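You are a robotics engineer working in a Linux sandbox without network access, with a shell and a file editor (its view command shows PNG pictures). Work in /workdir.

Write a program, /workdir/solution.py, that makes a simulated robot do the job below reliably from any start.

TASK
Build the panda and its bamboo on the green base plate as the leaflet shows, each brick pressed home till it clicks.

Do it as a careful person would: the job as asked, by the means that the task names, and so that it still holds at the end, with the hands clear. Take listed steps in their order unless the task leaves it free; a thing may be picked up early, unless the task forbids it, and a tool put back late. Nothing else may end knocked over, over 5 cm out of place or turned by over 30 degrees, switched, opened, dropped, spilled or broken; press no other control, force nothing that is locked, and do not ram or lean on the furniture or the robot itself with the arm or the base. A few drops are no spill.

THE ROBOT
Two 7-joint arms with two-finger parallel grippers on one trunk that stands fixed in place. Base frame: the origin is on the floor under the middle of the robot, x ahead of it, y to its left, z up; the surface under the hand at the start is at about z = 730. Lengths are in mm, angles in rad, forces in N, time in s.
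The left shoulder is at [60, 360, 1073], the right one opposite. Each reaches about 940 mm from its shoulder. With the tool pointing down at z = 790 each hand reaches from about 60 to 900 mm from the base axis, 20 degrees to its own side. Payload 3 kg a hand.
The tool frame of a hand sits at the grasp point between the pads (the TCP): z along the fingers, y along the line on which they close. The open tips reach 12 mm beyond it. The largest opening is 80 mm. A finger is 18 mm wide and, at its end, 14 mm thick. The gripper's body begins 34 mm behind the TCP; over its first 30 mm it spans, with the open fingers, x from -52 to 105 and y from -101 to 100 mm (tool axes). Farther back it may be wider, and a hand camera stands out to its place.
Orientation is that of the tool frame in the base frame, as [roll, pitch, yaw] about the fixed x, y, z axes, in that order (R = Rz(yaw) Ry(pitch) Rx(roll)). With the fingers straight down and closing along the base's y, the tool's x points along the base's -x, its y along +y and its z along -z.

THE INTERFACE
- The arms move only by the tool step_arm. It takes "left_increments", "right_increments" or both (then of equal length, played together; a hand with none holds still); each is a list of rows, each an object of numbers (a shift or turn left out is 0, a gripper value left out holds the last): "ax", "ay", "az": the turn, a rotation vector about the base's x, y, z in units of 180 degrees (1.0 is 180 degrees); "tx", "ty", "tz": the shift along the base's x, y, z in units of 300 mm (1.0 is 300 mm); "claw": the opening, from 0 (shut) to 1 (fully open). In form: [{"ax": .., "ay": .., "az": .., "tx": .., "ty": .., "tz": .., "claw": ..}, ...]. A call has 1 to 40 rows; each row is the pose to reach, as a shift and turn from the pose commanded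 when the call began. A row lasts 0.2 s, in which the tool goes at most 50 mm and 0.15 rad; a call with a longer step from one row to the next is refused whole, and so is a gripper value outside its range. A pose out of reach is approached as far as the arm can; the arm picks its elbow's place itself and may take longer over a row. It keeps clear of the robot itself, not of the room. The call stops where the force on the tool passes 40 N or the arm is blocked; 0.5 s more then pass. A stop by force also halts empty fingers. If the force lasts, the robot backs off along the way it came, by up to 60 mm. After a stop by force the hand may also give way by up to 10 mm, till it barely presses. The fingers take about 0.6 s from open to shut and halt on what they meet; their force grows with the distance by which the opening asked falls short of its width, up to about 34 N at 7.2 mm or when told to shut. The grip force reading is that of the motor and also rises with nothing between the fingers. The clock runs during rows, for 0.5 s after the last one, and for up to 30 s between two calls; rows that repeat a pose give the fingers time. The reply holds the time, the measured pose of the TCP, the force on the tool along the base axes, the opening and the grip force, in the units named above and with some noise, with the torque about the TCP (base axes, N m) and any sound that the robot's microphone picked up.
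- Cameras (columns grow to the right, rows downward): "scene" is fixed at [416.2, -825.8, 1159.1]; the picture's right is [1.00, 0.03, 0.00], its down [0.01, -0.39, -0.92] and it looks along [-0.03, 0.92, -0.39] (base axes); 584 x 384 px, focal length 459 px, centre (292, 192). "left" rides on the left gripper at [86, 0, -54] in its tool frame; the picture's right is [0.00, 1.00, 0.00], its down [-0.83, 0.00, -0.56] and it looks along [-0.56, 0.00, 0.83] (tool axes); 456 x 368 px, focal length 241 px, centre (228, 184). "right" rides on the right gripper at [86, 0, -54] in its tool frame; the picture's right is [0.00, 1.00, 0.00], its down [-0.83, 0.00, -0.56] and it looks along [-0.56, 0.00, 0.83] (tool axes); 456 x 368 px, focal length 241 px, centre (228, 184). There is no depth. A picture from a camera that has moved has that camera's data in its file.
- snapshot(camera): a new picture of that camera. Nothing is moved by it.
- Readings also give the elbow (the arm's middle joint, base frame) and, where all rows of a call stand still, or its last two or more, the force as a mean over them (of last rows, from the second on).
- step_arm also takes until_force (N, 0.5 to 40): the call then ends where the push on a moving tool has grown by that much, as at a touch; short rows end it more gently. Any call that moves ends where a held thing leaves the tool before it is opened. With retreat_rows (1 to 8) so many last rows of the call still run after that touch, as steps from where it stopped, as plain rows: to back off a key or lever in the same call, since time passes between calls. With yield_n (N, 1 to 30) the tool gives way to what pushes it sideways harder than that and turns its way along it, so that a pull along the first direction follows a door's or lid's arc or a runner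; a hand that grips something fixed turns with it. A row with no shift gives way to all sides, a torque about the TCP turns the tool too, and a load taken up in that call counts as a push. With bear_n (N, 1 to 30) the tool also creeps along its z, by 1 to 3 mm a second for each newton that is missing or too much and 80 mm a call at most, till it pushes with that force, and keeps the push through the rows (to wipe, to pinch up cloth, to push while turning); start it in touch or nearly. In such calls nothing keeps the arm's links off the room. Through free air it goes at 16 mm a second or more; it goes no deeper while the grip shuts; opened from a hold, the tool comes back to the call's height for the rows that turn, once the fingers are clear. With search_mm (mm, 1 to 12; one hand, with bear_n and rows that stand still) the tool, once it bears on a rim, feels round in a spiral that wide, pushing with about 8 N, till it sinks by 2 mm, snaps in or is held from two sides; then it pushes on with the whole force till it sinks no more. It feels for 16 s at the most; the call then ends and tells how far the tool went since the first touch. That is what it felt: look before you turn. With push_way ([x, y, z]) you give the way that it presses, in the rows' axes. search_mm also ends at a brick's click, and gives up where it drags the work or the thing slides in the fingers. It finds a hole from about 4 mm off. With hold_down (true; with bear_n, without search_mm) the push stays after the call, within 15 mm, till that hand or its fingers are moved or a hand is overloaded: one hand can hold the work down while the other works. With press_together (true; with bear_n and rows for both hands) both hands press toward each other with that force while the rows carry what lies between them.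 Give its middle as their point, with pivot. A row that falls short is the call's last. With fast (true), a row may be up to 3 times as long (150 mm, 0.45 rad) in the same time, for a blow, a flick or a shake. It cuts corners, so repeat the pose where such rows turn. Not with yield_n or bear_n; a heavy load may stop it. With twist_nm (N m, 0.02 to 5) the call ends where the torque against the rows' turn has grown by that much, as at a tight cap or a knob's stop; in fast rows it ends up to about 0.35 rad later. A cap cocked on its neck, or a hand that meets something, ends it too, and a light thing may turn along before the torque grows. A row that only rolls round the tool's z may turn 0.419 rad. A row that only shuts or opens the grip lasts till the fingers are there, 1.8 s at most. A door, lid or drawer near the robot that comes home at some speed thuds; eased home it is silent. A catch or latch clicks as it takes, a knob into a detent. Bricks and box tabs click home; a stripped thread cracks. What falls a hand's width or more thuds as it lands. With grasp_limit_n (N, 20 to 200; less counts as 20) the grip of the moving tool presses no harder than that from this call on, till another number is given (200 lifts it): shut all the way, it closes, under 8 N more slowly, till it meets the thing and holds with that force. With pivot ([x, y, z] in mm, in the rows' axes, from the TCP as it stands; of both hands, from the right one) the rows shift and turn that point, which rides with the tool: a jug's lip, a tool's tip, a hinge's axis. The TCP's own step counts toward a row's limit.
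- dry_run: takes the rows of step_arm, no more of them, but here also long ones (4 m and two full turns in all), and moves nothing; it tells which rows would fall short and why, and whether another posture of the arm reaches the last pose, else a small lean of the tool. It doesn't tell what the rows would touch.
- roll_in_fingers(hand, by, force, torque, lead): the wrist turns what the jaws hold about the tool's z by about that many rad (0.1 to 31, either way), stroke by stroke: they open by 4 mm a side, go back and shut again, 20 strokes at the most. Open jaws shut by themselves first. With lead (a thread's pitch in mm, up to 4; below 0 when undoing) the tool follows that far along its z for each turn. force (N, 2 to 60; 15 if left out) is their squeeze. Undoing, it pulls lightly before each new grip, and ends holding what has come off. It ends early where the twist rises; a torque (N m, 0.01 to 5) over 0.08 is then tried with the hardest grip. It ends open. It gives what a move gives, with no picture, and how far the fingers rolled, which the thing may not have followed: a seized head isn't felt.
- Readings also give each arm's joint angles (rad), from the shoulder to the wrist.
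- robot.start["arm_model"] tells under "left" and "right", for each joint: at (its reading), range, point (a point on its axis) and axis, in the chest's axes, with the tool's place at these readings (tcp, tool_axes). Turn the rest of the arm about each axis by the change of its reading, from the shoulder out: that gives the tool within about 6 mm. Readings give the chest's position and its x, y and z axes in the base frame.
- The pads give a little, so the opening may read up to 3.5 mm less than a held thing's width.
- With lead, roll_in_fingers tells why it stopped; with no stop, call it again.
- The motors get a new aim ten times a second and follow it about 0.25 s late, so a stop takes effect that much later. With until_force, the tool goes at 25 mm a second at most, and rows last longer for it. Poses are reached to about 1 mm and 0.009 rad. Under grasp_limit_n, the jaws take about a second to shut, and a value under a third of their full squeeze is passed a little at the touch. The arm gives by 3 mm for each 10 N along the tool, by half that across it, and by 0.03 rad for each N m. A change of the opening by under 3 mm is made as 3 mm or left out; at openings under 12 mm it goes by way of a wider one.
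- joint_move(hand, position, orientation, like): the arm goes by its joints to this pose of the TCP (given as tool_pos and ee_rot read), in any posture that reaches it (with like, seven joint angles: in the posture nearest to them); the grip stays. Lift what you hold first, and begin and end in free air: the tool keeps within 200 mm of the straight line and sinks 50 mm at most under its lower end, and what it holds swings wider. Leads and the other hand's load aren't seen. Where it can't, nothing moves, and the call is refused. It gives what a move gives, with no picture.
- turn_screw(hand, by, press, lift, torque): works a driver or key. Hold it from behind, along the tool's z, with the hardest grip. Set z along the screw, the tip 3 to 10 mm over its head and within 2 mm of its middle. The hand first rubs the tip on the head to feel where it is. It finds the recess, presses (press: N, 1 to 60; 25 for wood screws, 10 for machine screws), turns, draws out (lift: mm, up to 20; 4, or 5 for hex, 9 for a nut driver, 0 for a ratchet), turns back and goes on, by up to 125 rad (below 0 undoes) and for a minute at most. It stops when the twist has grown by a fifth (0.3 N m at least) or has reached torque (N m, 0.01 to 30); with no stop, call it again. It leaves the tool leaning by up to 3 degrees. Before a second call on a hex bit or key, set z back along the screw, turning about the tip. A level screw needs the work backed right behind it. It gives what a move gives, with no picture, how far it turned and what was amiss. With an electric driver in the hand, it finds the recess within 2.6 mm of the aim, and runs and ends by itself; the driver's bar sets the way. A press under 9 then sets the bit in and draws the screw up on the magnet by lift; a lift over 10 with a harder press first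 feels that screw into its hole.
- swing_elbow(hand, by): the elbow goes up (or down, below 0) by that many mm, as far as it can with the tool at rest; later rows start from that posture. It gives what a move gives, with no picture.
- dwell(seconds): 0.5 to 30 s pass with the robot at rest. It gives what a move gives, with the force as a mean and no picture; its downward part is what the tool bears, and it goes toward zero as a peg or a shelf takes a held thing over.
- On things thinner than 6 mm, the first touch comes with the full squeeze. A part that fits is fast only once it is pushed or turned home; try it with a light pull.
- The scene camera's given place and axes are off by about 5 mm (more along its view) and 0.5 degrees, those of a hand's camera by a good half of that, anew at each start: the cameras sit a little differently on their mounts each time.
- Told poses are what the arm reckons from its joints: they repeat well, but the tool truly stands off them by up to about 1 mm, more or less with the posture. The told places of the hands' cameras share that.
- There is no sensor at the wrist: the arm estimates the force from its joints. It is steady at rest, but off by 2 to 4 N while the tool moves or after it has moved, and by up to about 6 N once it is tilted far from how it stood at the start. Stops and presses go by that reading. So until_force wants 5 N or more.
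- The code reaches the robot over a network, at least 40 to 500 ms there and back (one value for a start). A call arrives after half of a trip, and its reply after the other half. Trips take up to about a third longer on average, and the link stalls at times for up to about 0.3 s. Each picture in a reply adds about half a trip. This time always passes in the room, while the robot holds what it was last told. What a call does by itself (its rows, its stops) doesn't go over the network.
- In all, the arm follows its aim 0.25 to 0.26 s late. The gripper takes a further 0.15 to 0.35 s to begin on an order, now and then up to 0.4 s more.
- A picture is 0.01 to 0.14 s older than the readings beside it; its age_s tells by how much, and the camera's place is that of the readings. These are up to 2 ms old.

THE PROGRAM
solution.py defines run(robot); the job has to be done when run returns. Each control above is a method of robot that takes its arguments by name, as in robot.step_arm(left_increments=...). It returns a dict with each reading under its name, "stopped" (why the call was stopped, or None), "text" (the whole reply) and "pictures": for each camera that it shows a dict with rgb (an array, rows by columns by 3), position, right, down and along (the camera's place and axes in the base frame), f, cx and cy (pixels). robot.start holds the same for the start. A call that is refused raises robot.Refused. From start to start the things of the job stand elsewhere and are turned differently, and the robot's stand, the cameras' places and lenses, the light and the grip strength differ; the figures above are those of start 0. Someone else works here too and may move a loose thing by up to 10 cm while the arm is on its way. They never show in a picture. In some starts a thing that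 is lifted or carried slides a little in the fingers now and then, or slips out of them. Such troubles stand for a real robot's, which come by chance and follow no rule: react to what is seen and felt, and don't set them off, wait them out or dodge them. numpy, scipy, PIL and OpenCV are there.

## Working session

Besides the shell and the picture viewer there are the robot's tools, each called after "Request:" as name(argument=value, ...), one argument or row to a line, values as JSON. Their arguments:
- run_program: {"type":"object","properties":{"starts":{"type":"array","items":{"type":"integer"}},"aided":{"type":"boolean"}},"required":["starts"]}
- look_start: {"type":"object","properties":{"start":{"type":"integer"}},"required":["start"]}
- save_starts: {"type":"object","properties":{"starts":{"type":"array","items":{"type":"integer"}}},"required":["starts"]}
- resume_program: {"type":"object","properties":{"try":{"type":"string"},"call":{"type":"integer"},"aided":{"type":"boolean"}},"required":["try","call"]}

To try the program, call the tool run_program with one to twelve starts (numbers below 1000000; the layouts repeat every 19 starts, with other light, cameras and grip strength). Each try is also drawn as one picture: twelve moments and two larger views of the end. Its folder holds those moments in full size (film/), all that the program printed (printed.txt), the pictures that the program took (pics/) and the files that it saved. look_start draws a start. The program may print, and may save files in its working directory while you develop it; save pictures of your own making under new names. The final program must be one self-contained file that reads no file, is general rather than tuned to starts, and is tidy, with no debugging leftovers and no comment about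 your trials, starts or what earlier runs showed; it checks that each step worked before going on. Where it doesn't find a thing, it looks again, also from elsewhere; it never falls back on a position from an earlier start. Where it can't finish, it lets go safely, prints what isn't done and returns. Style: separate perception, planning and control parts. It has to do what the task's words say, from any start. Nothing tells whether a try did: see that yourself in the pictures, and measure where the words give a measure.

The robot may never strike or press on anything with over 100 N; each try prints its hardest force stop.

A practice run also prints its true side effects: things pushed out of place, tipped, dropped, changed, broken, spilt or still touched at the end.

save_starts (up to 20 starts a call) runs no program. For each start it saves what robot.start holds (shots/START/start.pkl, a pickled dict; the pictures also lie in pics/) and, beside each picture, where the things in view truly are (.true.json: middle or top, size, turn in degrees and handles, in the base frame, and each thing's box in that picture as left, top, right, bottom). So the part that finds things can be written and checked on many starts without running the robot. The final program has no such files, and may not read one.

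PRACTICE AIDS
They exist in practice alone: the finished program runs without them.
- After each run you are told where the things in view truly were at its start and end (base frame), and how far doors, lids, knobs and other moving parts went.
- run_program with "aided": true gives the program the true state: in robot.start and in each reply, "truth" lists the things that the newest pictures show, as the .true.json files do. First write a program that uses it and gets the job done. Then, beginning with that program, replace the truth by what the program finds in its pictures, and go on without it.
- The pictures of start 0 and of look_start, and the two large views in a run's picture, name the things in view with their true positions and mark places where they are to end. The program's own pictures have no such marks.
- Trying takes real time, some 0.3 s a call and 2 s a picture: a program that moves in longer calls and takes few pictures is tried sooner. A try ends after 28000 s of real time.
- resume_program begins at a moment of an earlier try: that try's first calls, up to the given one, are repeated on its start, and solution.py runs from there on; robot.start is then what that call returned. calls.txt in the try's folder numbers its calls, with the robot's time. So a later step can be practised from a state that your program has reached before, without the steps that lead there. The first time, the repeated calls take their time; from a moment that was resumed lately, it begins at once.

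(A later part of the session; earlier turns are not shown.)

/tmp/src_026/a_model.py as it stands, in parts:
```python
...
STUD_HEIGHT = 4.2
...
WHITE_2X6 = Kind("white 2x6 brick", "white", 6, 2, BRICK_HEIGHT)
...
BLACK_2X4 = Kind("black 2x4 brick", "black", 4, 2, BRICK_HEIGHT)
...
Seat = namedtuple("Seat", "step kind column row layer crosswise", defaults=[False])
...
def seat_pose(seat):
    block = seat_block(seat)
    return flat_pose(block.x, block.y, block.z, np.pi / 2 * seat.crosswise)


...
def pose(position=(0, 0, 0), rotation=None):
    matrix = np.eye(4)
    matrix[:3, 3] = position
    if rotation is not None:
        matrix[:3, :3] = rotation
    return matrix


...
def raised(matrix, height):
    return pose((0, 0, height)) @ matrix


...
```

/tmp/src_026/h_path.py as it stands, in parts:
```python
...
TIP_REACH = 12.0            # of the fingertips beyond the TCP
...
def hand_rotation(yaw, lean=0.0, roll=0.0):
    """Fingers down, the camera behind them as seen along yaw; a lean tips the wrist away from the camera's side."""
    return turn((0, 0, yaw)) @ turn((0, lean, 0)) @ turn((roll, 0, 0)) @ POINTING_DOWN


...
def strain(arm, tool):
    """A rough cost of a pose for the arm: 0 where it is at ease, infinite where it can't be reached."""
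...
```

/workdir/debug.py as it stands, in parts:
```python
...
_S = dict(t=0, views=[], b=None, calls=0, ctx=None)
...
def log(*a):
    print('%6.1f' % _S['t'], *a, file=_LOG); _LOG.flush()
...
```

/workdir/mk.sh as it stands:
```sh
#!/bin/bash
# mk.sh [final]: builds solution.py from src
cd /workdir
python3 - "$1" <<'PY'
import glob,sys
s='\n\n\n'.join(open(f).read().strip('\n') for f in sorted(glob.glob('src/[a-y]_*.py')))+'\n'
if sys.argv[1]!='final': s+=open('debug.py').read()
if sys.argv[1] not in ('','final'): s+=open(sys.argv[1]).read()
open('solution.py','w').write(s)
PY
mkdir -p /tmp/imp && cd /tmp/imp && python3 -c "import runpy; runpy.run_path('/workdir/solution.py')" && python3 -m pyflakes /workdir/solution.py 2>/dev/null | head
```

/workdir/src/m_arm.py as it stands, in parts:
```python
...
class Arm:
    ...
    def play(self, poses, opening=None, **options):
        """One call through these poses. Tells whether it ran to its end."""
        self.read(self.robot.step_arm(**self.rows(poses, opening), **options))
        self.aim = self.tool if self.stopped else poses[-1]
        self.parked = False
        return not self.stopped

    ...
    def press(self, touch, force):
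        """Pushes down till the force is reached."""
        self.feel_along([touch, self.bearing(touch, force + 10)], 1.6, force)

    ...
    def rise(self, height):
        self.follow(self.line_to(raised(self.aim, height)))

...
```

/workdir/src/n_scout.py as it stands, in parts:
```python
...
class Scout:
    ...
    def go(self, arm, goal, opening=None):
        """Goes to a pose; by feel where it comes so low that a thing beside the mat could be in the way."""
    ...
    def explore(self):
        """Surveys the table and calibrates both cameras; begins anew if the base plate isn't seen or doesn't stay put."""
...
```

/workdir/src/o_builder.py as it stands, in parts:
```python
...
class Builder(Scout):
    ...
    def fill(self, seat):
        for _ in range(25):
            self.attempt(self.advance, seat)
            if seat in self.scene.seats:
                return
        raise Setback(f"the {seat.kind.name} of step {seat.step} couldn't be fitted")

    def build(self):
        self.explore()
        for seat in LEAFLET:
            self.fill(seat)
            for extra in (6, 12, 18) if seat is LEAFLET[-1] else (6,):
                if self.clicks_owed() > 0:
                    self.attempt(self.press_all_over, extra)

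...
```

```bash
cd /workdir; for r in 01 02; do ./st $r all 2>/dev/null | awk '/_start/{n=$1} /POP/{print n, $0}' | sed 's/\[white\]//g; s/\[black\]//g; s/inf//g' | cut -c1-260; done; ./net 026; ./net 028; ./net 023
```

```text
022_start3 11 W1x2 L slid(-1.4 -0.9 -0) CLICK p(0.2 0.5 -0.8) POP T0.60(1.5 0.3 -0.6) 19s
023_start13 12 W1x2 L-reloc down L slid(-0.2 0.8 33.2) CLICK p(-0.9 0.7 -0.6) POP CLICK tip-1.6 42s
023_start13 13 W2x6 R p(-0.4 -0.3 2.9) r2.9 r2.6 r2.2 r2 HANGT p(0.4 0.3 -1.6) tip2.1 tip1.1 POP tip0.3 CLICK tip-0.1 tip-0.3 tip-0.0 tip-0.0 82s
023_start16 12 W1x2 L-reloc down L p(-0.2 -0.3 3.7) HANGF CLICK p(-2 0 -0.4) POP CLICK 45s
023_start8 16 G2x2 R slid(-0.2 -1.4 0) CLICK p(-0.3 -0.3 0.3) POP CLICK tip[green]0.3 30s
023_start9 11 W1x2 L slid(0.3 -1.5 0) CLICK p(-0 -0.1 0) POP CLICK tip-0.2 31s
023_start9 13 W2x6 R p(-0.3 0.2 2.8) r1 tip0.7 tip0.5 POP tip0.1 tip0.2 tip-0.1 CLICK tip-0.2 tip0.1 81s
023_start9 16 G2x2 L CLICK p(-0.2 0.1 -0.1) POP CLICK tip[green]0.1 31s
026_start19 10 B1x2 L CLICK, POP, CLICK, CLICK p(-0.1 -0.1 0.2) 22s
026_start22 17 O2x2 L slid(0.8 3.8 0.1) p(-0.2 0.3 4.6) p(-1.7 -0.2 5.1) p(1 1 5) p(-0.5 1.8 5.3) p(-0.9 -0.5 5.3) p(-2.1 -0 5) CLICK p(1.4 0.1 1.2) POP, CLICK POP CLICK tip[orange]0.6 80s
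026_start23 10 B1x2 L CLICK p(-0.3 -0 0.3) POP CLICK tip0.0 28s
026_start29 13 W2x6 R-reloc POP down R CLICK p(-0.4 -0.2 2.5) r2 r0.9 tip-0.6 CLICK tip-0.7 61s
026_start36  3 W2x4 L slid(0 -1.6 0.1) p(0.2 -0.9 4.3) r3 r1.5 r1 tip0.6 tip0.5 CLICK tip POP CLICK0.4 46s
026_start36  4 W2x2p L slid(-0 -1.9 0) POP p(-0.6 -0.4 0.9) CLICK tip-0.2 tip-0.4 tip-0.3 CLICK tip0.0 49s
026_start37 12 W1x2 L p(0.5 0.2 4.2) HANGF p(-1.2 -0.4 0.5) CLICK, POP tip-0.2 tip-0.0 POP, POP tip-0.4 CLICK, CLICK tip-0.2 tip0.1 tip-0.2 tip0.2 81s
028_start24 13 W2x6 R slid(-0.4 4.6 0.4) p(-0.4 -0.1 1.9) r1.5 r0.8 POP k k CLICK k[13]0.1 k k k[13]0.0 k k k[13]-0.1 85s
028_start24 18 G2x2 L p(-0.4 0.2 4.2) HANGF p(-1 -0.4 4.5) HANGF p(0.7 -0.6 4.7) p(0.6 0.4 4.5) CLICK p(-0.3 -0.2 0.2) POP CLICK k k[18]0.5 k k[18]0.3 k POP k[18]1.0 k[15]0.8 POP, POP, POP k[14]1.1 CLICK POP k[13]1.8 CLICK k k[18]0.2 k[15]2.0 k[14]1.8 k[13]1.9
028_start26  4 W2x2p L POP slid(-0.1 -2.6 0.1) p(0.7 -0.1 4.8) CLICK p(-1.6 1.1 4.6) HANGF POP, CLICK p(0.9 0.7 4.9) p(-0.6 1.9 4.7) p(-0 -0.5 5) p(-1.4 0.5 4) HANGT p(-1.7 -0.7 3.1) CLICK k[4]-0.0 86s
028_start28 12 W1x2 L CLICK p(0.3 -0.2 -0.1) POP k[12]-1.7 k[12]-1.6 k[12]-1.4 CLICK k[11]-1.9 48s
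028_start28 13 W2x6 R p(0.1 0.7 3.1) r2.3 r0.8 POP, CLICK k k k[13]-0.1 k k k[13]0.1 k k k[13]0.0 84s
028_start28 14 B2x2 R slid(-0.2 -1.4 0.1) CLICK p(0.4 -0.3 0.7) k[14]0.0 k[14]0.2 k[14]0.3 k POP, CLICK k[13]-0.1 54s
028_start28 15 B2x2 L POP, CLICK p(0.2 0.4 4.7) POP p(-0.9 0.3 4.4) HANGF CLICK p(1.1 0.1 0.1) k[15]-1.6 k[15]-1.6 k[15]-1.5 CLICK k[14]-1.8 k[13]-1.7 78s
028_start32 13 W2x6 R p(0.2 -0.3 3.1) r3 r2.8 r2.5 r2 slid(-0.9 -0.3 -19) HANGT p(-0.8 -0.4 -1.1) k k POP, POP, POP k[13]0.0 CLICK k k k[13]0.2 k k k[13]0.0 108s
028_start32 14 B2x2 L p(-0.3 -0.6 4.4) HANGF p(-1.2 0.4 0.7) CLICK k[14]-0.1 k[14]-0.3 POP, POP k[14]-0.1 CLICK, CLICK k k[13]0.2 81s
028_start33 13 W2x6 R p(0.4 0.5 3.2) r3 r2.7 r2.5 r2.1 HANGT p(-0.3 -0 -1) k k POP, CLICK k[13]0.3 k k k[13]0.2 k k k[13]0.1 100s
028_start33 14 B2x2 R CLICK p(-0 -0.8 0.9) k[14]0.2 k[14]0.1 k[14]0.3 k POP, CLICK k[13]0.2 60s
028_start33 15 B2x2 L p(-0.4 -0.6 5) p(-1.1 0.2 4.4) CLICK p(0.7 0.1 3.7) POP, CLICK k[15]0.4 k[15]0.2 k[15]0.2 k[14]0.1 k[13]0.2 86s
028_start38  7 W2x6 L p(0.2 0 2.8) r2.6 r2 r1.5 r0.4 CLICK, POP, CLICK k[7]0.2 28s
028_start48  0 W2x2 R CLICK p(-0.2 0.4 0.2) POP CLICK k[0]0.0 52s
028_start48 15 B2x2 L POP CLICK p(-0.3 0.2 -0.1) k[15]0.0 k[15]0.1 k[15]0.1 CLICK k[14]0.4 49s
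026_start19 . . . . . . . . -1 -1 -1 . . . . . . . . . pops 1
026_start20 . . . . . . . . . . . . . . . . . . . . pops 0
026_start21 . . . . . . . . . . . . . . . . . . . . pops 0
026_start22 . . . . . . . . . . . . . . . . . . . . pops 2
026_start23 . . . . . . . . . . . . . . . . . . . . pops 1
026_start25 . . . . . . . . . . . . . . . . . . . . pops 0
026_start29 . . . . . . . . . . . . . . . . . . -1 . pops 1
026_start30 . . . . . . . . . . . . . . . . . . . . pops 0
026_start31 . . . . . . . . . . . . . . . . . . . . pops 0
026_start34 . . . . . . . . . . . . . . . . . . . . pops 0
026_start36 . . . . . . . . . . . . . pops 2
026_start37 . . . . . . . . . . . . . -1 -1 -1 -1 -1 -1 -1 pops 3
028_start24 . . . . . . . . . . . . . . -1 -1 -1 -1 -1 -4 pops 7
028_start26 . . . . . . . . . . . . . . . . . . . . pops 2
028_start27 . . . . . . . . . . . . . . . . . . . . pops 0
028_start28 . . . . . . . . . . . . . . -1 -1 -1 -1 -1 -1 pops 5
028_start32 . . . . . . . . . . . . . . -3 -3 pops 5
028_start33 . . . . . . . . . . . . . . -1 -1 -1 -1 -1 -1 pops 3
028_start35 . . . . . . . . . . . . . . . . . . . . pops 0
028_start38 . . . . . . . . . . . . . . . . . . . . pops 1
028_start41 . . . . . . . . . . . . . . . . . . . . pops 0
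028_start48 . . . . . . . . . . . . . . . . . . . . pops 2
028_start55 . . . . . . . . . . . . . . . . . . . . pops 0
028_start56 . . . . . . . . . . . . . . . . . . . . pops 0
023_start10 . . . . . . . . . . . . . . pops 0
023_start11 . . . . . . . . . . . . . pops 0
023_start12 . . . . . . . pops 0
023_start13 . . . . . . . . . . . . . . -1 -1 -1 -1 -1 -1 pops 2
023_start14 . . . . . . . . . . . . . . . . . . . . pops 0
023_start15  pops 0
023_start16 . . . . . . . . . . . . . . . . . . . . pops 1
023_start5 . . . . . . . . -1 pops 0
023_start6  pops 0
023_start7 . . . . . . . . . . . . . pops 0
023_start8 . . . . . . . . . . . . . . . . . . . . pops 1
023_start9 . . . . . . . . . . . . . . -1 -1 -1 -1 -1 -1 pops 3
```

```bash
cd /workdir; grep -n "def press_with_fingertips" -A42 /tmp/src_026/o_builder.py; grep -n "def pressing_ways\|def pressing" -A22 /tmp/src_026/i_grips.py; for s in 023_start9 023_start13 026_start20; do echo -- $s; awk '/== seat/{on=($4==13)} on' runs/$s/log.txt | grep -v fingers | sed 's/  */ /g; s/\[ /[/g' | cut -c1-150 | tail -n +9 | head -24; done
```

```text
215:    def press_with_fingertips(self, arm, kind, home, along, force):
216-        """Presses on a brick with the shut fingers, this far from its middle. Gives its height over home."""
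217-        rotation = arm.tool[:3, :3]
218-        tool = pose(apply(home, (along, 0, kind.height + STUD_HEIGHT)) - TIP_REACH * rotation[:, 2], rotation)
219-        tool = raised(tool, FINGER_WIDTH / 2 * np.sin(tilt_of(rotation @ POINTING_DOWN)))
220-        if not Room(self.scene).admits(raised(tool, 2), 0, 0):
221-            return np.inf
222-        over = raised(tool, 10)
223-        arm.follow(arm.line_to(over) if np.linalg.norm((over - arm.aim)[:2, 3]) < 40 else arm.route_to(over, self.room()), 0)
224-        arm.press(raised(tool, 2), force)
225-        arm.play([raised(tool, -1.5)] * 2)
226-        height = arm.tool[2, 3] - tool[2, 3]
227-        arm.rise(12)
228-        return height
229-
230-    def press_home(self, arm, seat, home):
231-        """Lets go of a brick that is on its studs. Unless it has clicked and is down, the fingertips press it home."""
232-        scene, height = self.scene, arm.height_over(home)
233-        force = max(STUD_FORCE * studs_under(scene, seat) + 12, 27)
234-        scene.seats += (seat,)
235-        self.mislaid = None
236-        self.release(arm)
237-        end = half_size(seat.kind)[0] - PITCH
238-        for along in (0.0, end / 2, -end / 2, 0.0, end, -end, 0.0)[:7 if end else 3]:
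239-            if self.has_clicked() and height < HOME_HEIGHT:
240-                break
241-            height = self.press_with_fingertips(arm, seat.kind, home, along, min(force, HARDEST_PRESS))
242-            force += 5
243-        if not (self.has_clicked() or -3 < height < ENGAGED_HEIGHT + 0.6):
244-            scene.seats, self.mislaid = scene.seats[:-1], (seat.kind, home[:3, 3])
245-            raise Setback("the brick didn't go onto its studs")
246-        for other in reversed(scene.seats[-6:-1]):
247-            if self.sounds["pop"] and not self.has_clicked():
248-                self.press_with_fingertips(arm, other.kind, scene.plate @ seat_pose(other), 0.0, GRIP_HOLDS)
249-        if not self.has_clicked():
250-            print(f"The {seat.kind.name} of step {seat.step} is pressed down, but no click was heard.")
251-        self.sounds.clear()
252-
253-    def seat_held(self, arm, seat):
254-        """Tells whether the held brick went onto its seat. If not, it is still held."""
255-        away, rise = neighbour_side(self.scene, seat)
256-        hover = away * NEIGHBOUR_GAP + (0, 0, max(22, rise + 8))
257-        for offset in SEARCH_OFFSETS:
-- 023_start9
 525.5 feel 27.0 touch left [1. 0.7 16.9] F [-0.8 -1.2 5.3] w 30.8 rel [-0.3 0.2 2.8] [1.3 -4.9 0.8]
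 527.6 feel 35 touch left [1.2 0.3 8.7] F [-1.4 0. 3.8] w 30.8 rel [-0.6 0.9 1. ] [-20.7 19.3 0.7]
 528.9 press_held [-1. -0.4 9.8] rel [-0.5 0.8 0.9] [-8.7 5.3 0.7]
 528.9 #50 held 0.73 [-0.1 0. -0.1 -0.3 0.4 0.8]
 538.0 feel 30.0 touch left [1.5 1.2 16. ] F [0.3 -2.4 3.5] w 0.0
 540.2 tipheight 0.7 white 2x6 brick 0.0 {'click': 0, 'pop': 0}
 544.9 feel 30.0 touch left [1.6 1.4 15.8] F [1. -2.9 4.7] w 0.0
 547.1 tipheight 0.5 white 2x6 brick 16.0 {'click': 0, 'pop': 0}
 552.0 HEARD pop
 552.0 feel 30.0 touch left [0.9 0.6 15.3] F [-0.1 -2.7 8.7] w 0.0
 554.2 tipheight 0.1 white 2x6 brick -16.0 {'click': 0, 'pop': 1}
 559.0 feel 30.0 touch left [2. 1.9 15.6] F [2. -1.1 3.1] w 0.0
 561.4 tipheight 0.2 white 2x6 brick 0.0 {'click': 0, 'pop': 1}
 566.4 feel 30.0 touch left [1.4 2.6 15.3] F [0.4 -1.6 3.6] w 0.0
 568.7 tipheight -0.1 white 2x6 brick 32.0 {'click': 0, 'pop': 1}
 574.0 HEARD click
 574.0 feel 30.0 touch left [2.1 1.1 15.3] F [0. -2.4 5.7] w 0.0
 576.2 tipheight -0.2 white 2x6 brick -32.0 {'click': 1, 'pop': 1}
 581.1 feel 30.0 touch left [1.7 2.3 15.3] F [-1. -2.6 5.9] w 0.0
 583.2 tipheight 0.1 white 2x6 brick 0.0 {'click': 1, 'pop': 1}
 583.2 tipheight inf white 1x2 brick 0.0 {'click': 1, 'pop': 1}
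 583.2 tipheight inf white 1x2 brick 0.0 {'click': 1, 'pop': 1}
 583.2 tipheight inf black 1x2 brick 0.0 {'click': 1, 'pop': 1}
 583.2 tipheight inf black 1x2 brick 0.0 {'click': 1, 'pop': 1}
-- 023_start13
 546.7 feel 35 free left [1.2 1.7 10.4] F [-5.9 -3. 19.5] w 31.0 rel [-0.7 0.1 2.9] [-13.8 13.8 3.2]
 547.5 feel 35 free left [1.3 1.8 10.1] F [-1.8 -0.2 18.5] w 31.0 rel [-0.5 -0.1 2.6] [11.2 -15.4 1.3]
 548.4 feel 35 free left [1.4 1.6 10. ] F [-5. -0.9 19.7] w 31.0 rel [-0.3 0.2 2.2] [11.2 17.8 1.2]
 549.2 feel 35 free left [1.3 1.4 10.2] F [-4.8 -3.6 21.2] w 31.1 rel [-0.5 0.1 2. ] [-14.8 -14.4 -1.7]
 550.2 press_held [-1.4 -1.4 6.4] rel [-0.3 0.5 2. ] [-11.8 -7.4 -2.8]
 550.2 #58 held 0.75 [-0. 0. -0.6 -1.2 -0.3 -4.2]
 551.6 #59 build 0.43 [0.4 1.2 4.1 -1.2 -1.6 6.4]
 551.6 #59 HANGS True
 553.9 feel 8 free left [0.4 0.8 2.9] F [-2.2 -0.5 5.7] w 31.0 rel [0.4 0.3 -1.6] [-11.5 -4.2 -4.9]
 562.0 feel 30.0 touch left [3. 1.5 17.3] F [-0.7 -0.1 2.8] w 0.0
 563.9 tipheight 2.1 white 2x6 brick 0.0 {'click': 0, 'pop': 0}
 568.9 feel 30.0 touch left [0.6 3.3 16.5] F [-0.5 0.1 2.6] w 0.0
 570.8 tipheight 1.1 white 2x6 brick 16.0 {'click': 0, 'pop': 0}
 575.9 HEARD pop
 575.9 feel 30.0 touch left [1. 0.3 15.6] F [-0.9 -2.5 3.4] w 0.0
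 577.7 tipheight 0.3 white 2x6 brick -16.0 {'click': 0, 'pop': 1}
 583.1 HEARD click
 583.1 feel 30.0 touch left [0.6 2.6 15.4] F [-2.5 -2.2 4.5] w 0.0
 584.9 tipheight -0.1 white 2x6 brick 0.0 {'click': 1, 'pop': 1}
 589.8 feel 30.0 free left [1.1 2.1 14.8] F [-1.9 -0.9 27. ] w 0.0
 591.8 tipheight -0.3 white 2x6 brick 32.0 {'click': 1, 'pop': 1}
 597.3 feel 30.0 touch left [2.1 0. 15.4] F [-0.2 -3. 3.7] w 0.0
 599.1 tipheight -0.0 white 2x6 brick -32.0 {'click': 1, 'pop': 1}
 604.2 feel 30.0 touch left [1.3 2.4 15.4] F [-0.9 -2.3 3.8] w 0.0
-- 026_start20
 438.1 feel 27.0 touch left [1.9 0.7 16.6] F [-0.5 -0.1 1.5] w 30.8 rel [1. 0.4 2.6] [2.7 -13.5 -3. ]
 439.7 feel 35 free left [1.6 0.6 10.1] F [-2.8 -3.7 20.8] w 30.8 rel [0.5 0.8 2.4] [-13.3 4.7 -3.1]
 440.6 feel 35 free left [1.7 1. 10. ] F [-1.4 -2.4 20. ] w 30.8 rel [0.6 0.7 2. ] [-0.3 -25.5 -2. ]
 441.4 feel 35 free left [1.6 0.8 10.1] F [-3.2 -2.1 20.7] w 30.8 rel [0.6 0.9 1.7] [7.7 0.7 -2.1]
 442.2 feel 35 free left [2. 0.6 9.9] F [-1.7 -4.2 19.2] w 30.8 rel [0.5 0.9 1.3] [-9.3 -23.5 -3. ]
 443.3 press_held [-1.8 -2.1 5.2] rel [0.5 1.2 1.4] [-11.3 -22.5 -1. ]
 443.3 #46 held 0.73 [-0.1 0.1 0.1 -0.2 -0.2 -1. ]
 452.6 feel 37.0 touch left [2.7 2.5 19.2] F [-1.2 -2.3 4.6] w 0.0
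 454.4 tipheight 0.8 white 2x6 brick 0.0 {'click': 0, 'pop': 0}
 460.0 feel 37.0 touch left [2.2 2.7 18.7] F [-0.6 0.4 3.8] w 0.0
 461.9 tipheight 0.3 white 2x6 brick 16.0 {'click': 0, 'pop': 0}
 467.4 feel 37.0 touch left [1. 2.9 18.4] F [-0.6 1.2 3.6] w 0.0
 469.3 tipheight 0.1 white 2x6 brick -16.0 {'click': 0, 'pop': 0}
 474.7 feel 37.0 touch left [2.3 1.9 18.4] F [0.9 0. 2.2] w 0.0
 476.6 tipheight -0.1 white 2x6 brick 0.0 {'click': 0, 'pop': 0}
 481.9 feel 37.0 free left [1.5 3.5 17.5] F [-0.7 -1.4 33.2] w 0.0
 482.9 HEARD click
 483.7 tipheight -0.5 white 2x6 brick 32.0 {'click': 1, 'pop': 0}
```

```bash
cd /workdir; cat > x_pry.py <<'EOF'

_rest = list(LEAFLET)
_first = [Seat(1, BLACK_2X4, 1, 1, 0), Seat(1, BLACK_2X4, 1, 3, 0), Seat(1, WHITE_2X6, 2, 2, 1)]
for _s in _first: _rest.remove(next(x for x in _rest if x.kind == _s.kind))
LEAFLET = tuple(_first + _rest)
soon_shut_in = lambda *a: []
def _tip(b, arm, seat, along, force, across=0):
    top = raised(b.scene.plate @ seat_pose(seat), seat.kind.height + STUD_HEIGHT)
    tools = [top @ pose((along, across, TIP_REACH), hand_rotation(q * np.pi / 2)) for q in (0, 2)]
    tool = min(tools, key=lambda t: strain(arm, t))
    b.go(arm, raised(tool, 10), 0)
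    before = dict(b.sounds)
    if force > 0: arm.press(raised(tool, 2), force)
    else:
        for d in np.arange(0, 16, 1.0):
            arm.play([raised(tool, -d)] * 2)
            log('     pry', d, round(arm.tool[2, 3] - tool[2, 3], 1), arm.force, dict(b.sounds))
            if arm.tool[2, 3] - tool[2, 3] < -1.8: break
    arm.play([raised(tool, 1)] * 2)
    print('tip', along, force, {k: b.sounds[k] - before.get(k, 0) for k in ('click', 'pop')})
    arm.rise(12)
def _xbuild(b):
    b.explore()
    for seat in LEAFLET[:3]: b.fill(seat)
    print('built', dict(b.sounds)); _S['t0'] = 1e9
    arm = min(b.arms, key=lambda a: a.parked)
    for _ in range(3):
        _tip(b, arm, seat, 38, 0)
        _tip(b, arm, seat, -24, 30)
        _tip(b, arm, seat, -16, 30)
Builder.build = _xbuild
def run(robot):
    b = Builder(robot); b.build()
EOF
./mk.sh x_pry.py; echo ok
```

```text
ok
```

Request:
run_program(
  starts=[21,23],
)

```text
start 21: the program ran to its end; ended at 281 s after 153 calls; force stops 0; side effects: none; picture: runs/029_start21/film.png
truly, at the start (base frame, mm): green base plate middle [526.0, 31.0, 741.0], turned -93.0 degrees; white two-by-two brick middle [600.0, 330.0, 748.0], turned -42.0 degrees; black two-by-four brick middle [397.0, 206.0, 748.0], turned 57.0 degrees; black two-by-four brick middle [672.0, 13.0, 748.0], turned -34.0 degrees; white two-by-two building plate middle [547.0, 198.0, 741.0], turned -107.0 degrees; white two-by-two building plate middle [420.0, 423.0, 741.0], turned -6.0 degrees; white two-by-four brick middle [661.0, 370.0, 748.0], turned 78.0 degrees; black two-by-six brick middle [418.0, -75.0, 748.0], turned 83.0 degrees; white two-by-six brick middle [456.0, -352.0, 748.0], turned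 55.0 degrees; white two-by-two brick middle [545.0, -281.0, 748.0], turned 79.0 degrees; black one-by-two brick middle [461.0, 485.0, 742.0], turned -99.0 degrees; black one-by-two brick middle [651.0, 117.0, 748.0], turned 58.0 degrees; white one-by-two brick middle [581.0, -186.0, 748.0], turned 133.0 degrees; white one-by-two brick middle [478.0, 370.0, 748.0], turned 161.0 degrees; white two-by-six brick middle [677.0, -386.0, 748.0], turned -7.0 degrees; black two-by-two brick middle [749.0, 19.0, 746.0], turned -73.0 degrees
truly, at the end (base frame, mm): green base plate middle [523.0, 26.0, 741.0], turned -93.0 degrees; white two-by-two brick middle [600.0, 330.0, 748.0], turned -42.0 degrees; black two-by-four brick middle [505.0, -5.0, 754.0], turned 87.0 degrees; black two-by-four brick middle [537.0, -6.0, 754.0], turned 87.0 degrees; white two-by-two building plate middle [547.0, 198.0, 741.0], turned -107.0 degrees; white two-by-two building plate middle [420.0, 423.0, 741.0], turned -6.0 degrees; white two-by-four brick middle [661.0, 370.0, 748.0], turned 78.0 degrees; black two-by-six brick middle [418.0, -75.0, 748.0], turned 83.0 degrees; white two-by-six brick middle [523.0, 26.0, 773.0], turned 87.0 degrees; black one-by-two brick middle [461.0, 485.0, 742.0], turned -99.0 degrees; black one-by-two brick middle [651.0, 117.0, 748.0], turned 58.0 degrees; white one-by-two brick middle [478.0, 370.0, 748.0], turned 161.0 degrees; white two-by-six brick middle [677.0, -386.0, 748.0], turned -7.0 degrees; black two-by-two brick middle [749.0, 19.0, 746.0], turned -73.0 degrees; black two-by-two brick middle [602.0, 251.0, 748.0], turned 83.0 degrees; yellow two-by-two brick middle [403.0, 314.0, 748.0], turned -62.0 degrees
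built {'click': 3, 'pop': 0}
tip 38 0 {'click': 0, 'pop': 1}
tip -24 30 {'click': 1, 'pop': 0}
tip -16 30 {'click': 0, 'pop': 0}
tip 38 0 {'click': 0, 'pop': 2}
tip -24 30 {'click': 1, 'pop': 0}
tip -16 30 {'click': 0, 'pop': 0}
tip 38 0 {'click': 0, 'pop': 1}
tip -24 30 {'click': 1, 'pop': 0}
tip -16 30 {'click': 0, 'pop': 0}

start 23: the program ran to its end; ended at 291 s after 183 calls; force stops 0; side effects: none; picture: runs/029_start23/film.png
truly, at the start (base frame, mm): green base plate middle [554.0, -77.0, 741.0], turned 103.0 degrees; white two-by-two brick middle [579.0, 445.0, 742.0], turned 88.0 degrees; black two-by-four brick middle [489.0, 117.0, 748.0], turned 7.0 degrees; black two-by-four brick middle [705.0, 43.0, 748.0], turned -41.0 degrees; white two-by-two building plate middle [617.0, 206.0, 741.0], turned -114.0 degrees; white two-by-two building plate middle [522.0, 301.0, 741.0], turned -168.0 degrees; white two-by-four brick middle [744.0, 380.0, 747.0], turned -96.0 degrees; black two-by-six brick middle [710.0, -153.0, 748.0], turned 92.0 degrees; white two-by-six brick middle [417.0, -260.0, 748.0], turned -19.0 degrees; white two-by-two brick middle [583.0, -389.0, 748.0], turned -132.0 degrees; black one-by-two brick middle [415.0, 397.0, 748.0], turned -45.0 degrees; black one-by-two brick middle [608.0, 128.0, 748.0], turned -55.0 degrees; white one-by-two brick middle [669.0, -56.0, 748.0], turned 46.0 degrees; white one-by-two brick middle [401.0, 291.0, 748.0], turned -2.0 degrees; white two-by-six brick middle [691.0, -341.0, 748.0], turned -14.0 degrees; black two-by-two brick middle [387.0, -60.0, 748.0], turned 114.0 degrees
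truly, at the end (base frame, mm): green base plate middle [553.0, -84.0, 741.0], turned 104.0 degrees; white two-by-two brick middle [579.0, 445.0, 742.0], turned 88.0 degrees; black two-by-four brick middle [546.0, -119.0, 754.0], turned 104.0 degrees; black two-by-four brick middle [577.0, -111.0, 754.0], turned -76.0 degrees; white two-by-two building plate middle [617.0, 206.0, 741.0], turned -114.0 degrees; white two-by-two building plate middle [522.0, 301.0, 741.0], turned -168.0 degrees; white two-by-four brick middle [745.0, 380.0, 747.0], turned -96.0 degrees; black two-by-six brick middle [710.0, -153.0, 748.0], turned 92.0 degrees; white two-by-six brick middle [553.0, -84.0, 773.0], turned -76.0 degrees; white two-by-two brick middle [583.0, -389.0, 748.0], turned -132.0 degrees; black one-by-two brick middle [415.0, 397.0, 748.0], turned -45.0 degrees; black one-by-two brick middle [608.0, 128.0, 748.0], turned -55.0 degrees; white one-by-two brick middle [669.0, -56.0, 748.0], turned 46.0 degrees; white one-by-two brick middle [401.0, 291.0, 748.0], turned -2.0 degrees; white two-by-six brick middle [691.0, -341.0, 748.0], turned -14.0 degrees; black two-by-two brick middle [387.0, -60.0, 748.0], turned 114.0 degrees
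built {'click': 3, 'pop': 0}
tip 38 0 {'click': 0, 'pop': 1}
tip -24 30 {'click': 1, 'pop': 0}
tip -16 30 {'click': 0, 'pop': 0}
tip 38 0 {'click': 0, 'pop': 1}
tip -24 30 {'click': 1, 'pop': 0}
tip -16 30 {'click': 0, 'pop': 0}
tip 38 0 {'click': 0, 'pop': 2}
tip -24 30 {'click': 1, 'pop': 0}
tip -16 30 {'click': 0, 'pop': 0}
```

```bash
cd /workdir; for s in 21 23; do echo -- $s; awk '/== seat/{on=($4==2)} on' runs/029_start$s/log.txt | grep -v "fingers\|text" | sed 's/  */ /g; s/\[ /[/g; s/ {.*//' | cut -c1-110 | awk '/pry/{if($4>-0.25 && $3>0) {last=$0; next} if(last) print last; last=""; if($3==0) next} {print}' | tail -n +7; done
```

```text
-- 21
 168.2 feel 7 free left [0. -0.4 0. ] F [-1.3 -0.9 1.2] w 30.8 rel [0.5 0. 9. ] [-3.2 0.9 -0.2]
 172.1 feel 23.799999999999997 touch left [1.5 1.3 12.8] F [-1. -0.6 2.2] w 30.8 rel [0.1 -0. 0.1] [-1.2 -8.3 
 173.3 press_held [-1.6 -0.8 3.9] rel [0.9 -0.2 0.1] [-1.2 -5.3 1.8]
 173.3 #20 held 0.78 [0.2 0.1 0. -3.2 16.1 2.4]
 182.1 knead 18.0 [-0.2 -0.7 0.1] [-2.9 -2.1 4.4] lean 0
 188.9 knead 18.0 [-0.1 -0.6 -0.6] [-1.5 -0.8 4. ] lean 0
 195.9 HEARD click
 195.9 knead 18.0 [-0.5 -1.2 0. ] [-2.6 -2. 4.7] lean 0
 196.9 tipheight 0.0 2 0 owed 0
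 200.7 pry 1.0 -0.3 [-1.7 -0.4 3.7]
 201.8 pry 2.0 -0.3 [-2.4 -1. 5.7]
 202.9 pry 3.0 -0.3 [-3.2 -1.7 7.7]
 204.1 pry 4.0 -0.4 [-3.7 -2.3 9.7]
 205.2 HEARD pop
 205.2 pry 5.0 -1.0 [-3.6 -1.8 9. ]
 206.4 pry 6.0 -1.1 [-2.3 -0.1 9.5]
 207.6 pry 7.0 -1.5 [-2.3 -0.1 10.3]
 208.7 pry 8.0 -2.3 [-2.7 -0.1 10.3]
 216.3 HEARD click
 216.3 feel 30 touch left [1.8 -0.4 15.6] F [-2.9 -2.2 1. ] w 0.0
 223.6 feel 30 touch left [1.2 2.1 15.4] F [-1.6 -0.8 2.7] w 0.0
 234.1 HEARD pop, pop
 232.9 pry 4.0 -0.2 [-3.6 -2.8 9.1]
 234.1 pry 5.0 -0.5 [-4.2 -1.5 10.3]
 235.2 pry 6.0 -1.0 [-4.2 -1.7 10.5]
 236.3 pry 7.0 -2.0 [-3.9 0.1 10.7]
 244.0 HEARD click
 244.0 feel 30 touch left [1.9 -0. 15.5] F [-1.5 -1.6 2.2] w 0.0
 251.2 feel 30 touch left [0.4 1.7 15.6] F [-1.9 -0.6 3.7] w 0.0
 257.0 pry 1.0 -0.3 [-1.9 -2. 3.6]
 258.1 pry 2.0 -0.3 [-2.6 -2.7 5.8]
 259.3 pry 3.0 -0.3 [-3.3 -3.3 7.8]
 260.4 pry 4.0 -0.4 [-3.9 -3.9 9.7]
 261.6 HEARD pop
 261.6 pry 5.0 -1.1 [-4.2 -2.9 10.2]
 262.7 pry 6.0 -1.7 [-4.8 -2.1 10.1]
 263.8 pry 7.0 -2.1 [-3.5 0.1 11.2]
 271.6 HEARD click
 271.6 feel 30 touch left [2.7 0.4 15.3] F [-0.6 -1. 1.3] w 0.0
 279.1 feel 30 touch left [0.4 1.3 15.5] F [-2.5 -1.9 4.2] w 0.0
-- 23
 186.5 feel 7 free left [-0.8 -0.1 0.2] F [0.3 1. 0.7] w 30.9 rel [-0.2 -0.8 9.2] [6.4 -4. -2.2]
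 187.3 lower_onto [0.1 1.1 0.4] rel [-0.2 0.3 8. ] [-1.6 -2. -3.2]
 190.6 feel 23.799999999999997 touch left [1. 1.2 13. ] F [0.1 -0.9 1.3] w 30.9 rel [0.2 0.1 0.3] [-9.6 -2. -2
 191.6 press_held [-0.8 1. 3.1] rel [0.5 0. 0.3] [-9.6 -2. -2.2]
 191.6 #26 held 0.75 [0.3 0. -0.2 -1.6 26.5 -0.5]
 199.7 knead 18.0 [0.5 -0.8 0.3] [-3. -0.5 4.6] lean 0
 205.9 knead 18.0 [0.2 -0.2 -1. ] [-1.5 -0.3 3. ] lean 0
 212.5 HEARD click
 212.5 knead 18.0 [0.4 -1.4 0. ] [-2.8 -2.7 5.2] lean 0
 213.2 tipheight 0.0 2 0 owed 0
 223.1 HEARD pop
 222.1 pry 6.0 -0.2 [-1.9 -0.9 12.8]
 223.1 pry 7.0 -1.4 [-1.5 -0.3 12.9]
 224.1 pry 8.0 -1.4 [-1.6 -0.3 12.8]
 225.2 pry 9.0 -9.3 [-0.9 0.8 -0.1]
 232.2 HEARD click
 232.2 feel 30 touch left [3.1 -3.6 15.5] F [-3.4 -0.2 1.6] w 0.0
 238.7 feel 30 touch left [2.8 0.9 15.4] F [-1.5 0.6 2.2] w 0.0
 245.6 pry 3.0 -0.1 [-2.3 -0.6 7.8]
 246.6 pry 4.0 -0.3 [-2.9 -0.9 9.9]
 247.6 HEARD pop
 247.6 pry 5.0 -1.0 [-3.7 -0.5 10.3]
 248.6 pry 6.0 -1.2 [-3.8 0.4 11.5]
 249.6 pry 7.0 -2.5 [-3.9 1.4 11.2]
 257.4 HEARD click
 257.4 feel 30 touch left [2.3 1.1 15.5] F [-0.8 -1.7 3.6] w 0.0
 264.1 feel 30 touch left [1.3 2. 15.7] F [-1.4 -1. 1.9] w 0.0
 269.9 pry 1.0 -0.2 [-1.5 0.8 2.7]
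 270.8 pry 2.0 -0.3 [-2.4 0.1 5.2]
 271.8 pry 3.0 -0.3 [-3.1 -0.4 7.4]
 272.8 pry 4.0 -0.4 [-3.9 -0.8 9.4]
 273.8 HEARD pop, pop
 273.8 pry 5.0 -1.0 [-4.1 0. 9.8]
 274.8 pry 6.0 -1.1 [-4.4 1. 11.1]
 275.8 pry 7.0 -6.0 [-0.6 2.8 1.5]
 282.6 HEARD click
 282.6 feel 30 touch left [3.5 -3.6 15.4] F [-1. 0.8 0.3] w 0.0
 289.4 feel 30 touch left [2.2 1.3 15.5] F [-1.4 -1.4 3.2] w 0.0
```

```bash
cd /workdir; awk '/== seat/{on=($4==15)} on' runs/028_start32/log.txt | grep -v "fingers\|text" | sed 's/  */ /g; s/\[ /[/g; s/ left \[[^]]*\]//' | cut -c1-150 | head -40; cat src/e_locate.py | sed -n '/^def hangs/,/^def /p;/^def locate_build/,/^def /p;/^def search_build/,/^def /p'
```

```text
 809.4 == seat 15 black 2x2 brick cpu 80 15:21:55 call 403
 809.4 move left black 2x2 brick direct [394.6 568.7 749.8] w 32.0 lean 0 up [0. 0. 1.]
 818.4 #64 identify black 2x2 brick -> [394.9 568.4 730.3] [0.3 -0.3 -0. -0. 0.1 10.4]
 823.0 feel 7 free F [-2. -0.8 -0.2] w 43.2
 828.9 #65 held 0.65 [-0.3 0.2 -0.3 2. 0.1 -2.1]
 828.9 #65 build 0.57 [-0.3 -2. -1.5 -0. 2.1 1.2]
 831.6 feel 7 free F [-1. -0.8 0. ] w 30.9 rel [1.1 -0.5 8.8] [-3. 3.6 -1.4]
 832.8 lower_onto [-0.7 -0.7 -0.3] rel [-0.2 0.2 7.8] [-1. -5.6 -1.4]
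 835.1 feel 19.2 touch F [0. 0.4 -0.3] w 30.9 rel [0. 0. 5.8] [-2. -5.6 0.6]
 836.4 press_held [-5.7 4. 21.2] rel [0.1 -0.6 5.7] [-5. -3.6 0.6]
 836.4 #66 held 0.67 [-0.2 -0. 0.1 1.1 0.1 -1.9]
 838.3 #67 held 0.67 [-0.1 0. 0.1 1.4 0.1 -1.2]
 838.3 #67 build 0.58 [0.5 0.4 -1.9 -0.1 1.9 2.4]
 841.1 feel 7 free F [-3. -0.2 0.2] w 30.9 rel [-1.3 0.2 8.5] [6.9 -6. 0.2]
 842.2 lower_onto [-2.9 0.6 -0.8] rel [-1.2 -0.2 8.6] [5.9 3.1 1.2]
 843.3 lower_onto [-2.3 0.1 -0.4] rel [-1.1 0.1 6.9] [-9.1 -0.9 0.3]
 844.5 lower_onto [-0.2 -0.7 -1.3] rel [-1.1 -0.3 6.2] [-0.1 1.1 1.2]
 846.5 feel 19.2 touch F [-1.3 -0.5 -0.2] w 30.9 rel [-1. -0.4 5.9] [-5.1 -2.9 0.2]
 847.9 press_held [-2.7 0.9 15.7] rel [-1.1 -1.6 5.7] [-3.1 -2.9 2.2]
 847.9 #68 held 0.68 [-0.1 -0. -0.1 0.8 0.1 -0.6]
 849.6 #69 held 0.65 [-0. 0. 0. 0.8 0.1 -0.8]
 849.6 #69 build None None
 852.6 #70 build None None
 852.6 #70 build None None
 852.6 #70 build None None
 852.6 #70 build None None
 852.6 #70 build None None
 852.6 #70 build None None
 852.6 #70 SEARCH None
 857.7 #71 build None None
 857.7 #71 build None None
 857.7 #71 build None None
 857.7 #71 build None None
 857.7 #71 build None None
 857.7 #71 build None None
 857.7 #71 SEARCH None
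 864.3 #72 build None None
 864.3 #72 build None None
 864.3 #72 build None None
 864.3 #72 build None None
def locate_build(view, seats, plate, hidden=None):
    """The fit of the base plate with the bricks on it, or None where it isn't within some mm of that pose."""
    model = edge_model(build_blocks(seats))
    guess = best_match(view, model, plate, [(X, 5), (Y, 5), (0.0125 * ABOUT_Z, 4)], plate[:3, 3], hidden)
    fit = fit_pose(model, [view], guess, [3, 3, 1, 0.002, 0.002, 0.03], hidden=hidden)
    return fit if fit.support > 0.42 and is_on_grid(view, model, fit.pose, hidden) else None


def search_build(view, seats, plate, hidden=None):
def search_build(view, seats, plate, hidden=None):
    """The fit of the build anywhere in the view, or None."""
    model = edge_model(build_blocks(seats))
    matches = [slide_to_match(view, model, plate @ flat_pose(0, 0, 0, yaw), 130, hidden=hidden)
               for yaw in np.arange(-1.5, 1.5, 0.05)]
    guesses = [slide_to_match(view, model, guess, 25, hidden=hidden)[1] for _, guess in sorted(matches, key=lambda m: -m[0])[:6]]
    return max(filter(None, (locate_build(view, seats, guess, hidden) for guess in guesses)),
               key=lambda fit: fit.support, default=None)


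def hangs(view, seats, resting, carried, pivot, hidden):
def hangs(view, seats, resting, carried, pivot, hidden):
    """Whether the build has come along with the hand, perhaps sagging about the pivot, rather than stayed at rest."""
    model = edge_model(build_blocks(seats))
    sweeps = [(X, 1), (Y, 1), (Z, 1), (0.02 * ABOUT_X, 4), (0.02 * ABOUT_Y, 4)]
    lifted = fit_pose(model, [view], best_match(view, model, carried, sweeps, pivot, hidden), [1, 1, 1, 0.02, 0.02, 0.01], hidden=hidden)
    stayed = locate_build(view, seats, resting, hidden)
    rise = apply(lifted.pose @ inverse(resting), pivot)[2] - pivot[2]
    return rise > 4 and (stayed is None or lifted.support > stayed.support)


# ======================================================================================
# Perception: a brick that lies anyhow
# ======================================================================================

@lru_cache(maxsize=None)
def attitudes(kind, most_tilt):
```

```bash
cd /workdir; for d in runs/028_* runs/026_*; do echo -n "$(basename $d) "; awk '/== seat 0/{exit} /feel 5/{print}' $d/log.txt | sed 's/  */ /g; s/\[ /[/g; s/ w .*//; s/.*feel 5//' | tr '\n' ' '; grep -h "^ *[0-9.]* mount" $d/log.txt | sed 's/  */ /g; s/\[ /[/g; s/.*\] \[\([^]]*\)\] [-0-9.]* discord/ \1 d/' | awk '{printf "%s d%s | ", $3, $5}'; grep -h tipheight $d/log.txt | awk '{printf "%s ", $3}' | cut -c1-50; echo; done | grep .
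```

```text
028_start24  touch left [-0.4 -0.3 7.6] F [0.3 1.4 -0.2]  touch left [0.1 -0.5 8.7] F [1. -0.5 0.3] 735.6 d3.8 | 736.3 d7.6 | -0.1 0.3 -0.1 -0.0 0.0 0.4 0.1 0.0 0.1 0.0 -0.1 -0
028_start26  touch left [0. 0.2 8.1] F [-0.9 -1. -0.2]  touch left [0.4 -0.2 8.5] F [2.9 -1.9 -1. ] 736.1 d5.6 | 736.6 d4.9 | 0.1 -0.0 0.1 0.2 -0.1 -0.1 
028_start27  touch left [0.3 0.3 8.3] F [-0.1 0.7 -0.5]  touch left [-0.5 0. 7.9] F [0.5 -0.6 0.2] 736.3 d7.3 | 736.2 d2.5 | 0.0 0.0 -0.1 0.0 0.1 
028_start28  touch left [-0.1 -0.2 9.4] F [-0.4 1.7 -1.1]  touch left [-0.2 -0.4 7. ] F [-0.9 -1.1 2.9] 737.4 d6.4 | 736.4 d8.1 | -0.2 0.0 0.1 -1.7 -1.6 -1.4 -1.9 -0.1 0.1 0.0 0.0 
028_start32  touch left [0.9 -0.5 8.3] F [-0.9 0.7 -1.3]  touch left [-0. 0.4 8. ] F [1.5 -1.1 1.2] 736.3 d5.2 | 736.3 d5.6 | 0.0 0.0 -0.1 0.0 0.0 0.2 0.0 -0.1 -0.3 -0.1 0.2 
028_start33  touch left [0.2 -0. 8.4] F [-0.8 1.3 0.3]  touch left [0.4 -0.2 7.8] F [0.3 2. 2.2] 736.4 d6.5 | 736.2 d4.4 | 0.2 0.1 -0.1 -0.1 0.1 0.3 0.2 0.1 0.2 0.1 0.3 0.2 
028_start35  touch left [0.2 -0.7 8.3] F [-1. 1.3 -1.7]  touch left [-0. -0.6 8. ] F [-1.2 -0.1 0.7] 736.3 d4.5 | 736.3 d6.2 | 0.0 0.1 -0.2 0.4 0.0 
028_start38  touch left [-0.3 -0.6 8.2] F [0.5 2. -0.8]  touch left [0.1 0.4 8.2] F [1.9 -0.4 -0.2] 736.2 d4.8 | 736.4 d2.6 | 0.0 0.2 0.3 
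028_start41  touch left [0.8 -0.2 8.7] F [0.4 -0.9 0.6]  touch left [-0.1 -0.1 7.1] F [-0.5 0. 0.1] 736.7 d6.3 | 735.8 d4.5 | 0.0 0.2 -0.1 -0.1 -0.3 0.1 0.1 
028_start48  touch left [0.4 -0.5 8.5] F [-0.7 0.2 -0.5]  touch left [-0. -1. 8.4] F [-0.6 0.6 0.6] 736.5 d6.5 | 736.9 d3.2 | 0.0 -0.2 -0.2 0.0 0.1 -0.4 0.0 0.1 0.1 0.4 -0.1 
028_start55  touch left [-0.1 0.1 7.6] F [0.1 -0.4 -0.2]  touch left [-0.4 -0.3 8.7] F [-0.4 0.9 1.7]  touch left [1.1 0.6 8.6] F [-2.1 -0.5 3.4] 735.6 d2.3 | 736.3 d82.3 | 736.2 d2.5 | -0.0 -0.1 0.2 0.3 0.3 0.3 
028_start56  touch left [0.3 -0.3 8.5] F [-0.2 0.3 0.6]  touch left [-0.1 0.3 7.6] F [-0.1 0.5 3.1] 736.5 d5.5 | 736.1 d3.8 | 0.0 0.0 0.2 -0.1 0.0 0.1 0.4 -0.1 
026_start19  touch left [0.2 -0.2 8.4] F [0.3 -0.9 2.5]  touch left [0.2 0. 8.1] F [0.7 -3.1 1.5] 736.4 d5.2 | 736.5 d7.9 | 0.0 -0.0 0.7 0.5 0.4 0.4 0.4 0.7 0.4 -0.2 -1.4 -0.
026_start20  touch left [0.5 -0.3 8.3] F [-0.5 -0.7 0.6]  touch left [-0.1 -0.5 8.4] F [0.5 1. 1.3] 736.3 d3.0 | 736.7 d5.2 | -0.2 -0.4 -0.1 -0.2 0.8 0.3 0.1 -0.1 -0.5 -0.1 
026_start21  touch left [0.3 -0.1 8.6] F [-0.7 0. 1.5]  touch left [-0.1 -0.2 7.2] F [0.2 -0.2 1.2] 736.6 d3.6 | 735.8 d6.9 | -0.1 -0.3 0.1 0.2 0.4 0.3 -0.1 
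026_start22  touch left [0.3 -0.2 8.4] F [-1.5 2. 1.5]  touch left [-0.7 -0.5 8.3] F [-0.6 0.9 0.9] 736.4 d6.0 | 736.7 d4.2 | 0.6 0.1 0.1 -0.0 4.5 4.5 4.5 0.5 0.6 0.9 
026_start23  touch left [0.1 0.4 8.3] F [-1.7 0.3 1.9]  touch left [-0. 0.2 7.8] F [-0.1 0.1 0.5] 736.3 d2.4 | 736.1 d3.5 | -0.1 -0.4 -0.2 -0.5 0.0 0.4 
026_start25  touch left [0.3 -0.2 8.8] F [0.7 0.8 1.6]  touch left [-0.2 -0.1 8.7] F [-0.2 -0.7 0.9]  touch left [-0.3 -0.7 7.7] F [-0.9 0.3 0.9] 736.8 d109.1 | 736.7 d8.0 | 736.4 d1.7 | -0.5 -0.3 0.3 0.1 
026_start29  touch left [-0.5 0.2 8.8] F [0. 2. 0.5]  touch left [-0.6 -0.3 7.7] F [-0.6 -0.1 -0.7] 736.8 d4.8 | 736.5 d2.2 | -0.9 -0.7 -0.2 -0.3 -0.6 -0.7 -0.8 0.7 0.7 0.6 
026_start30  touch left [-0.3 0. 8.3] F [0.3 0.1 0.1]  touch left [-0. -0.1 8.1] F [-0.4 -0.9 0. ] 736.3 d5.4 | 736.4 d7.3 | -0.1 -0.2 -0.4 0.2 -0.3 -0.1 -0.6 
026_start31  touch left [0.1 -0.2 8.8] F [0.2 -0.4 1.9]  touch left [-0.1 -0.6 7.9] F [1.3 0.1 1. ] 736.8 d4.8 | 736.7 d4.4 | -0.1 -0.3 
026_start34  touch left [0. 0.1 8.1] F [-0.6 0.5 -0.2]  touch left [0. 0.3 8.2] F [-1. -0.4 0.9] 736.1 d2.4 | 736.3 d1.3 | 0.4 0.3 0.5 0.1 0.1 0.0 0.4 0.3 
026_start36  free left [-0. 0.3 -0.4] F [2.5 1.4 0.5]  touch left [-0. -0.2 8. ] F [2.4 0.4 -0.9]  touch left [0.3 -0.3 8.3] F [0.2 -0.1 0.4] 736. d12.6 | 736.3 d3.7 | 0.4 0.5 0.2 0.6 0.5 0.4 -0.2 -0.4 -0.3 0.0 0.1 
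026_start37  touch left [-0. -0.5 8.1] F [0. 1.1 2.6]  touch left [0.6 0.7 8.2] F [0.3 -1.3 1. ] 736.1 d2.4 | 736.3 d1.7 | -0.1 0.2 -0.2 -0.0 -0.4 -0.2 0.1 -0.2 0.2 inf 0.2 
```

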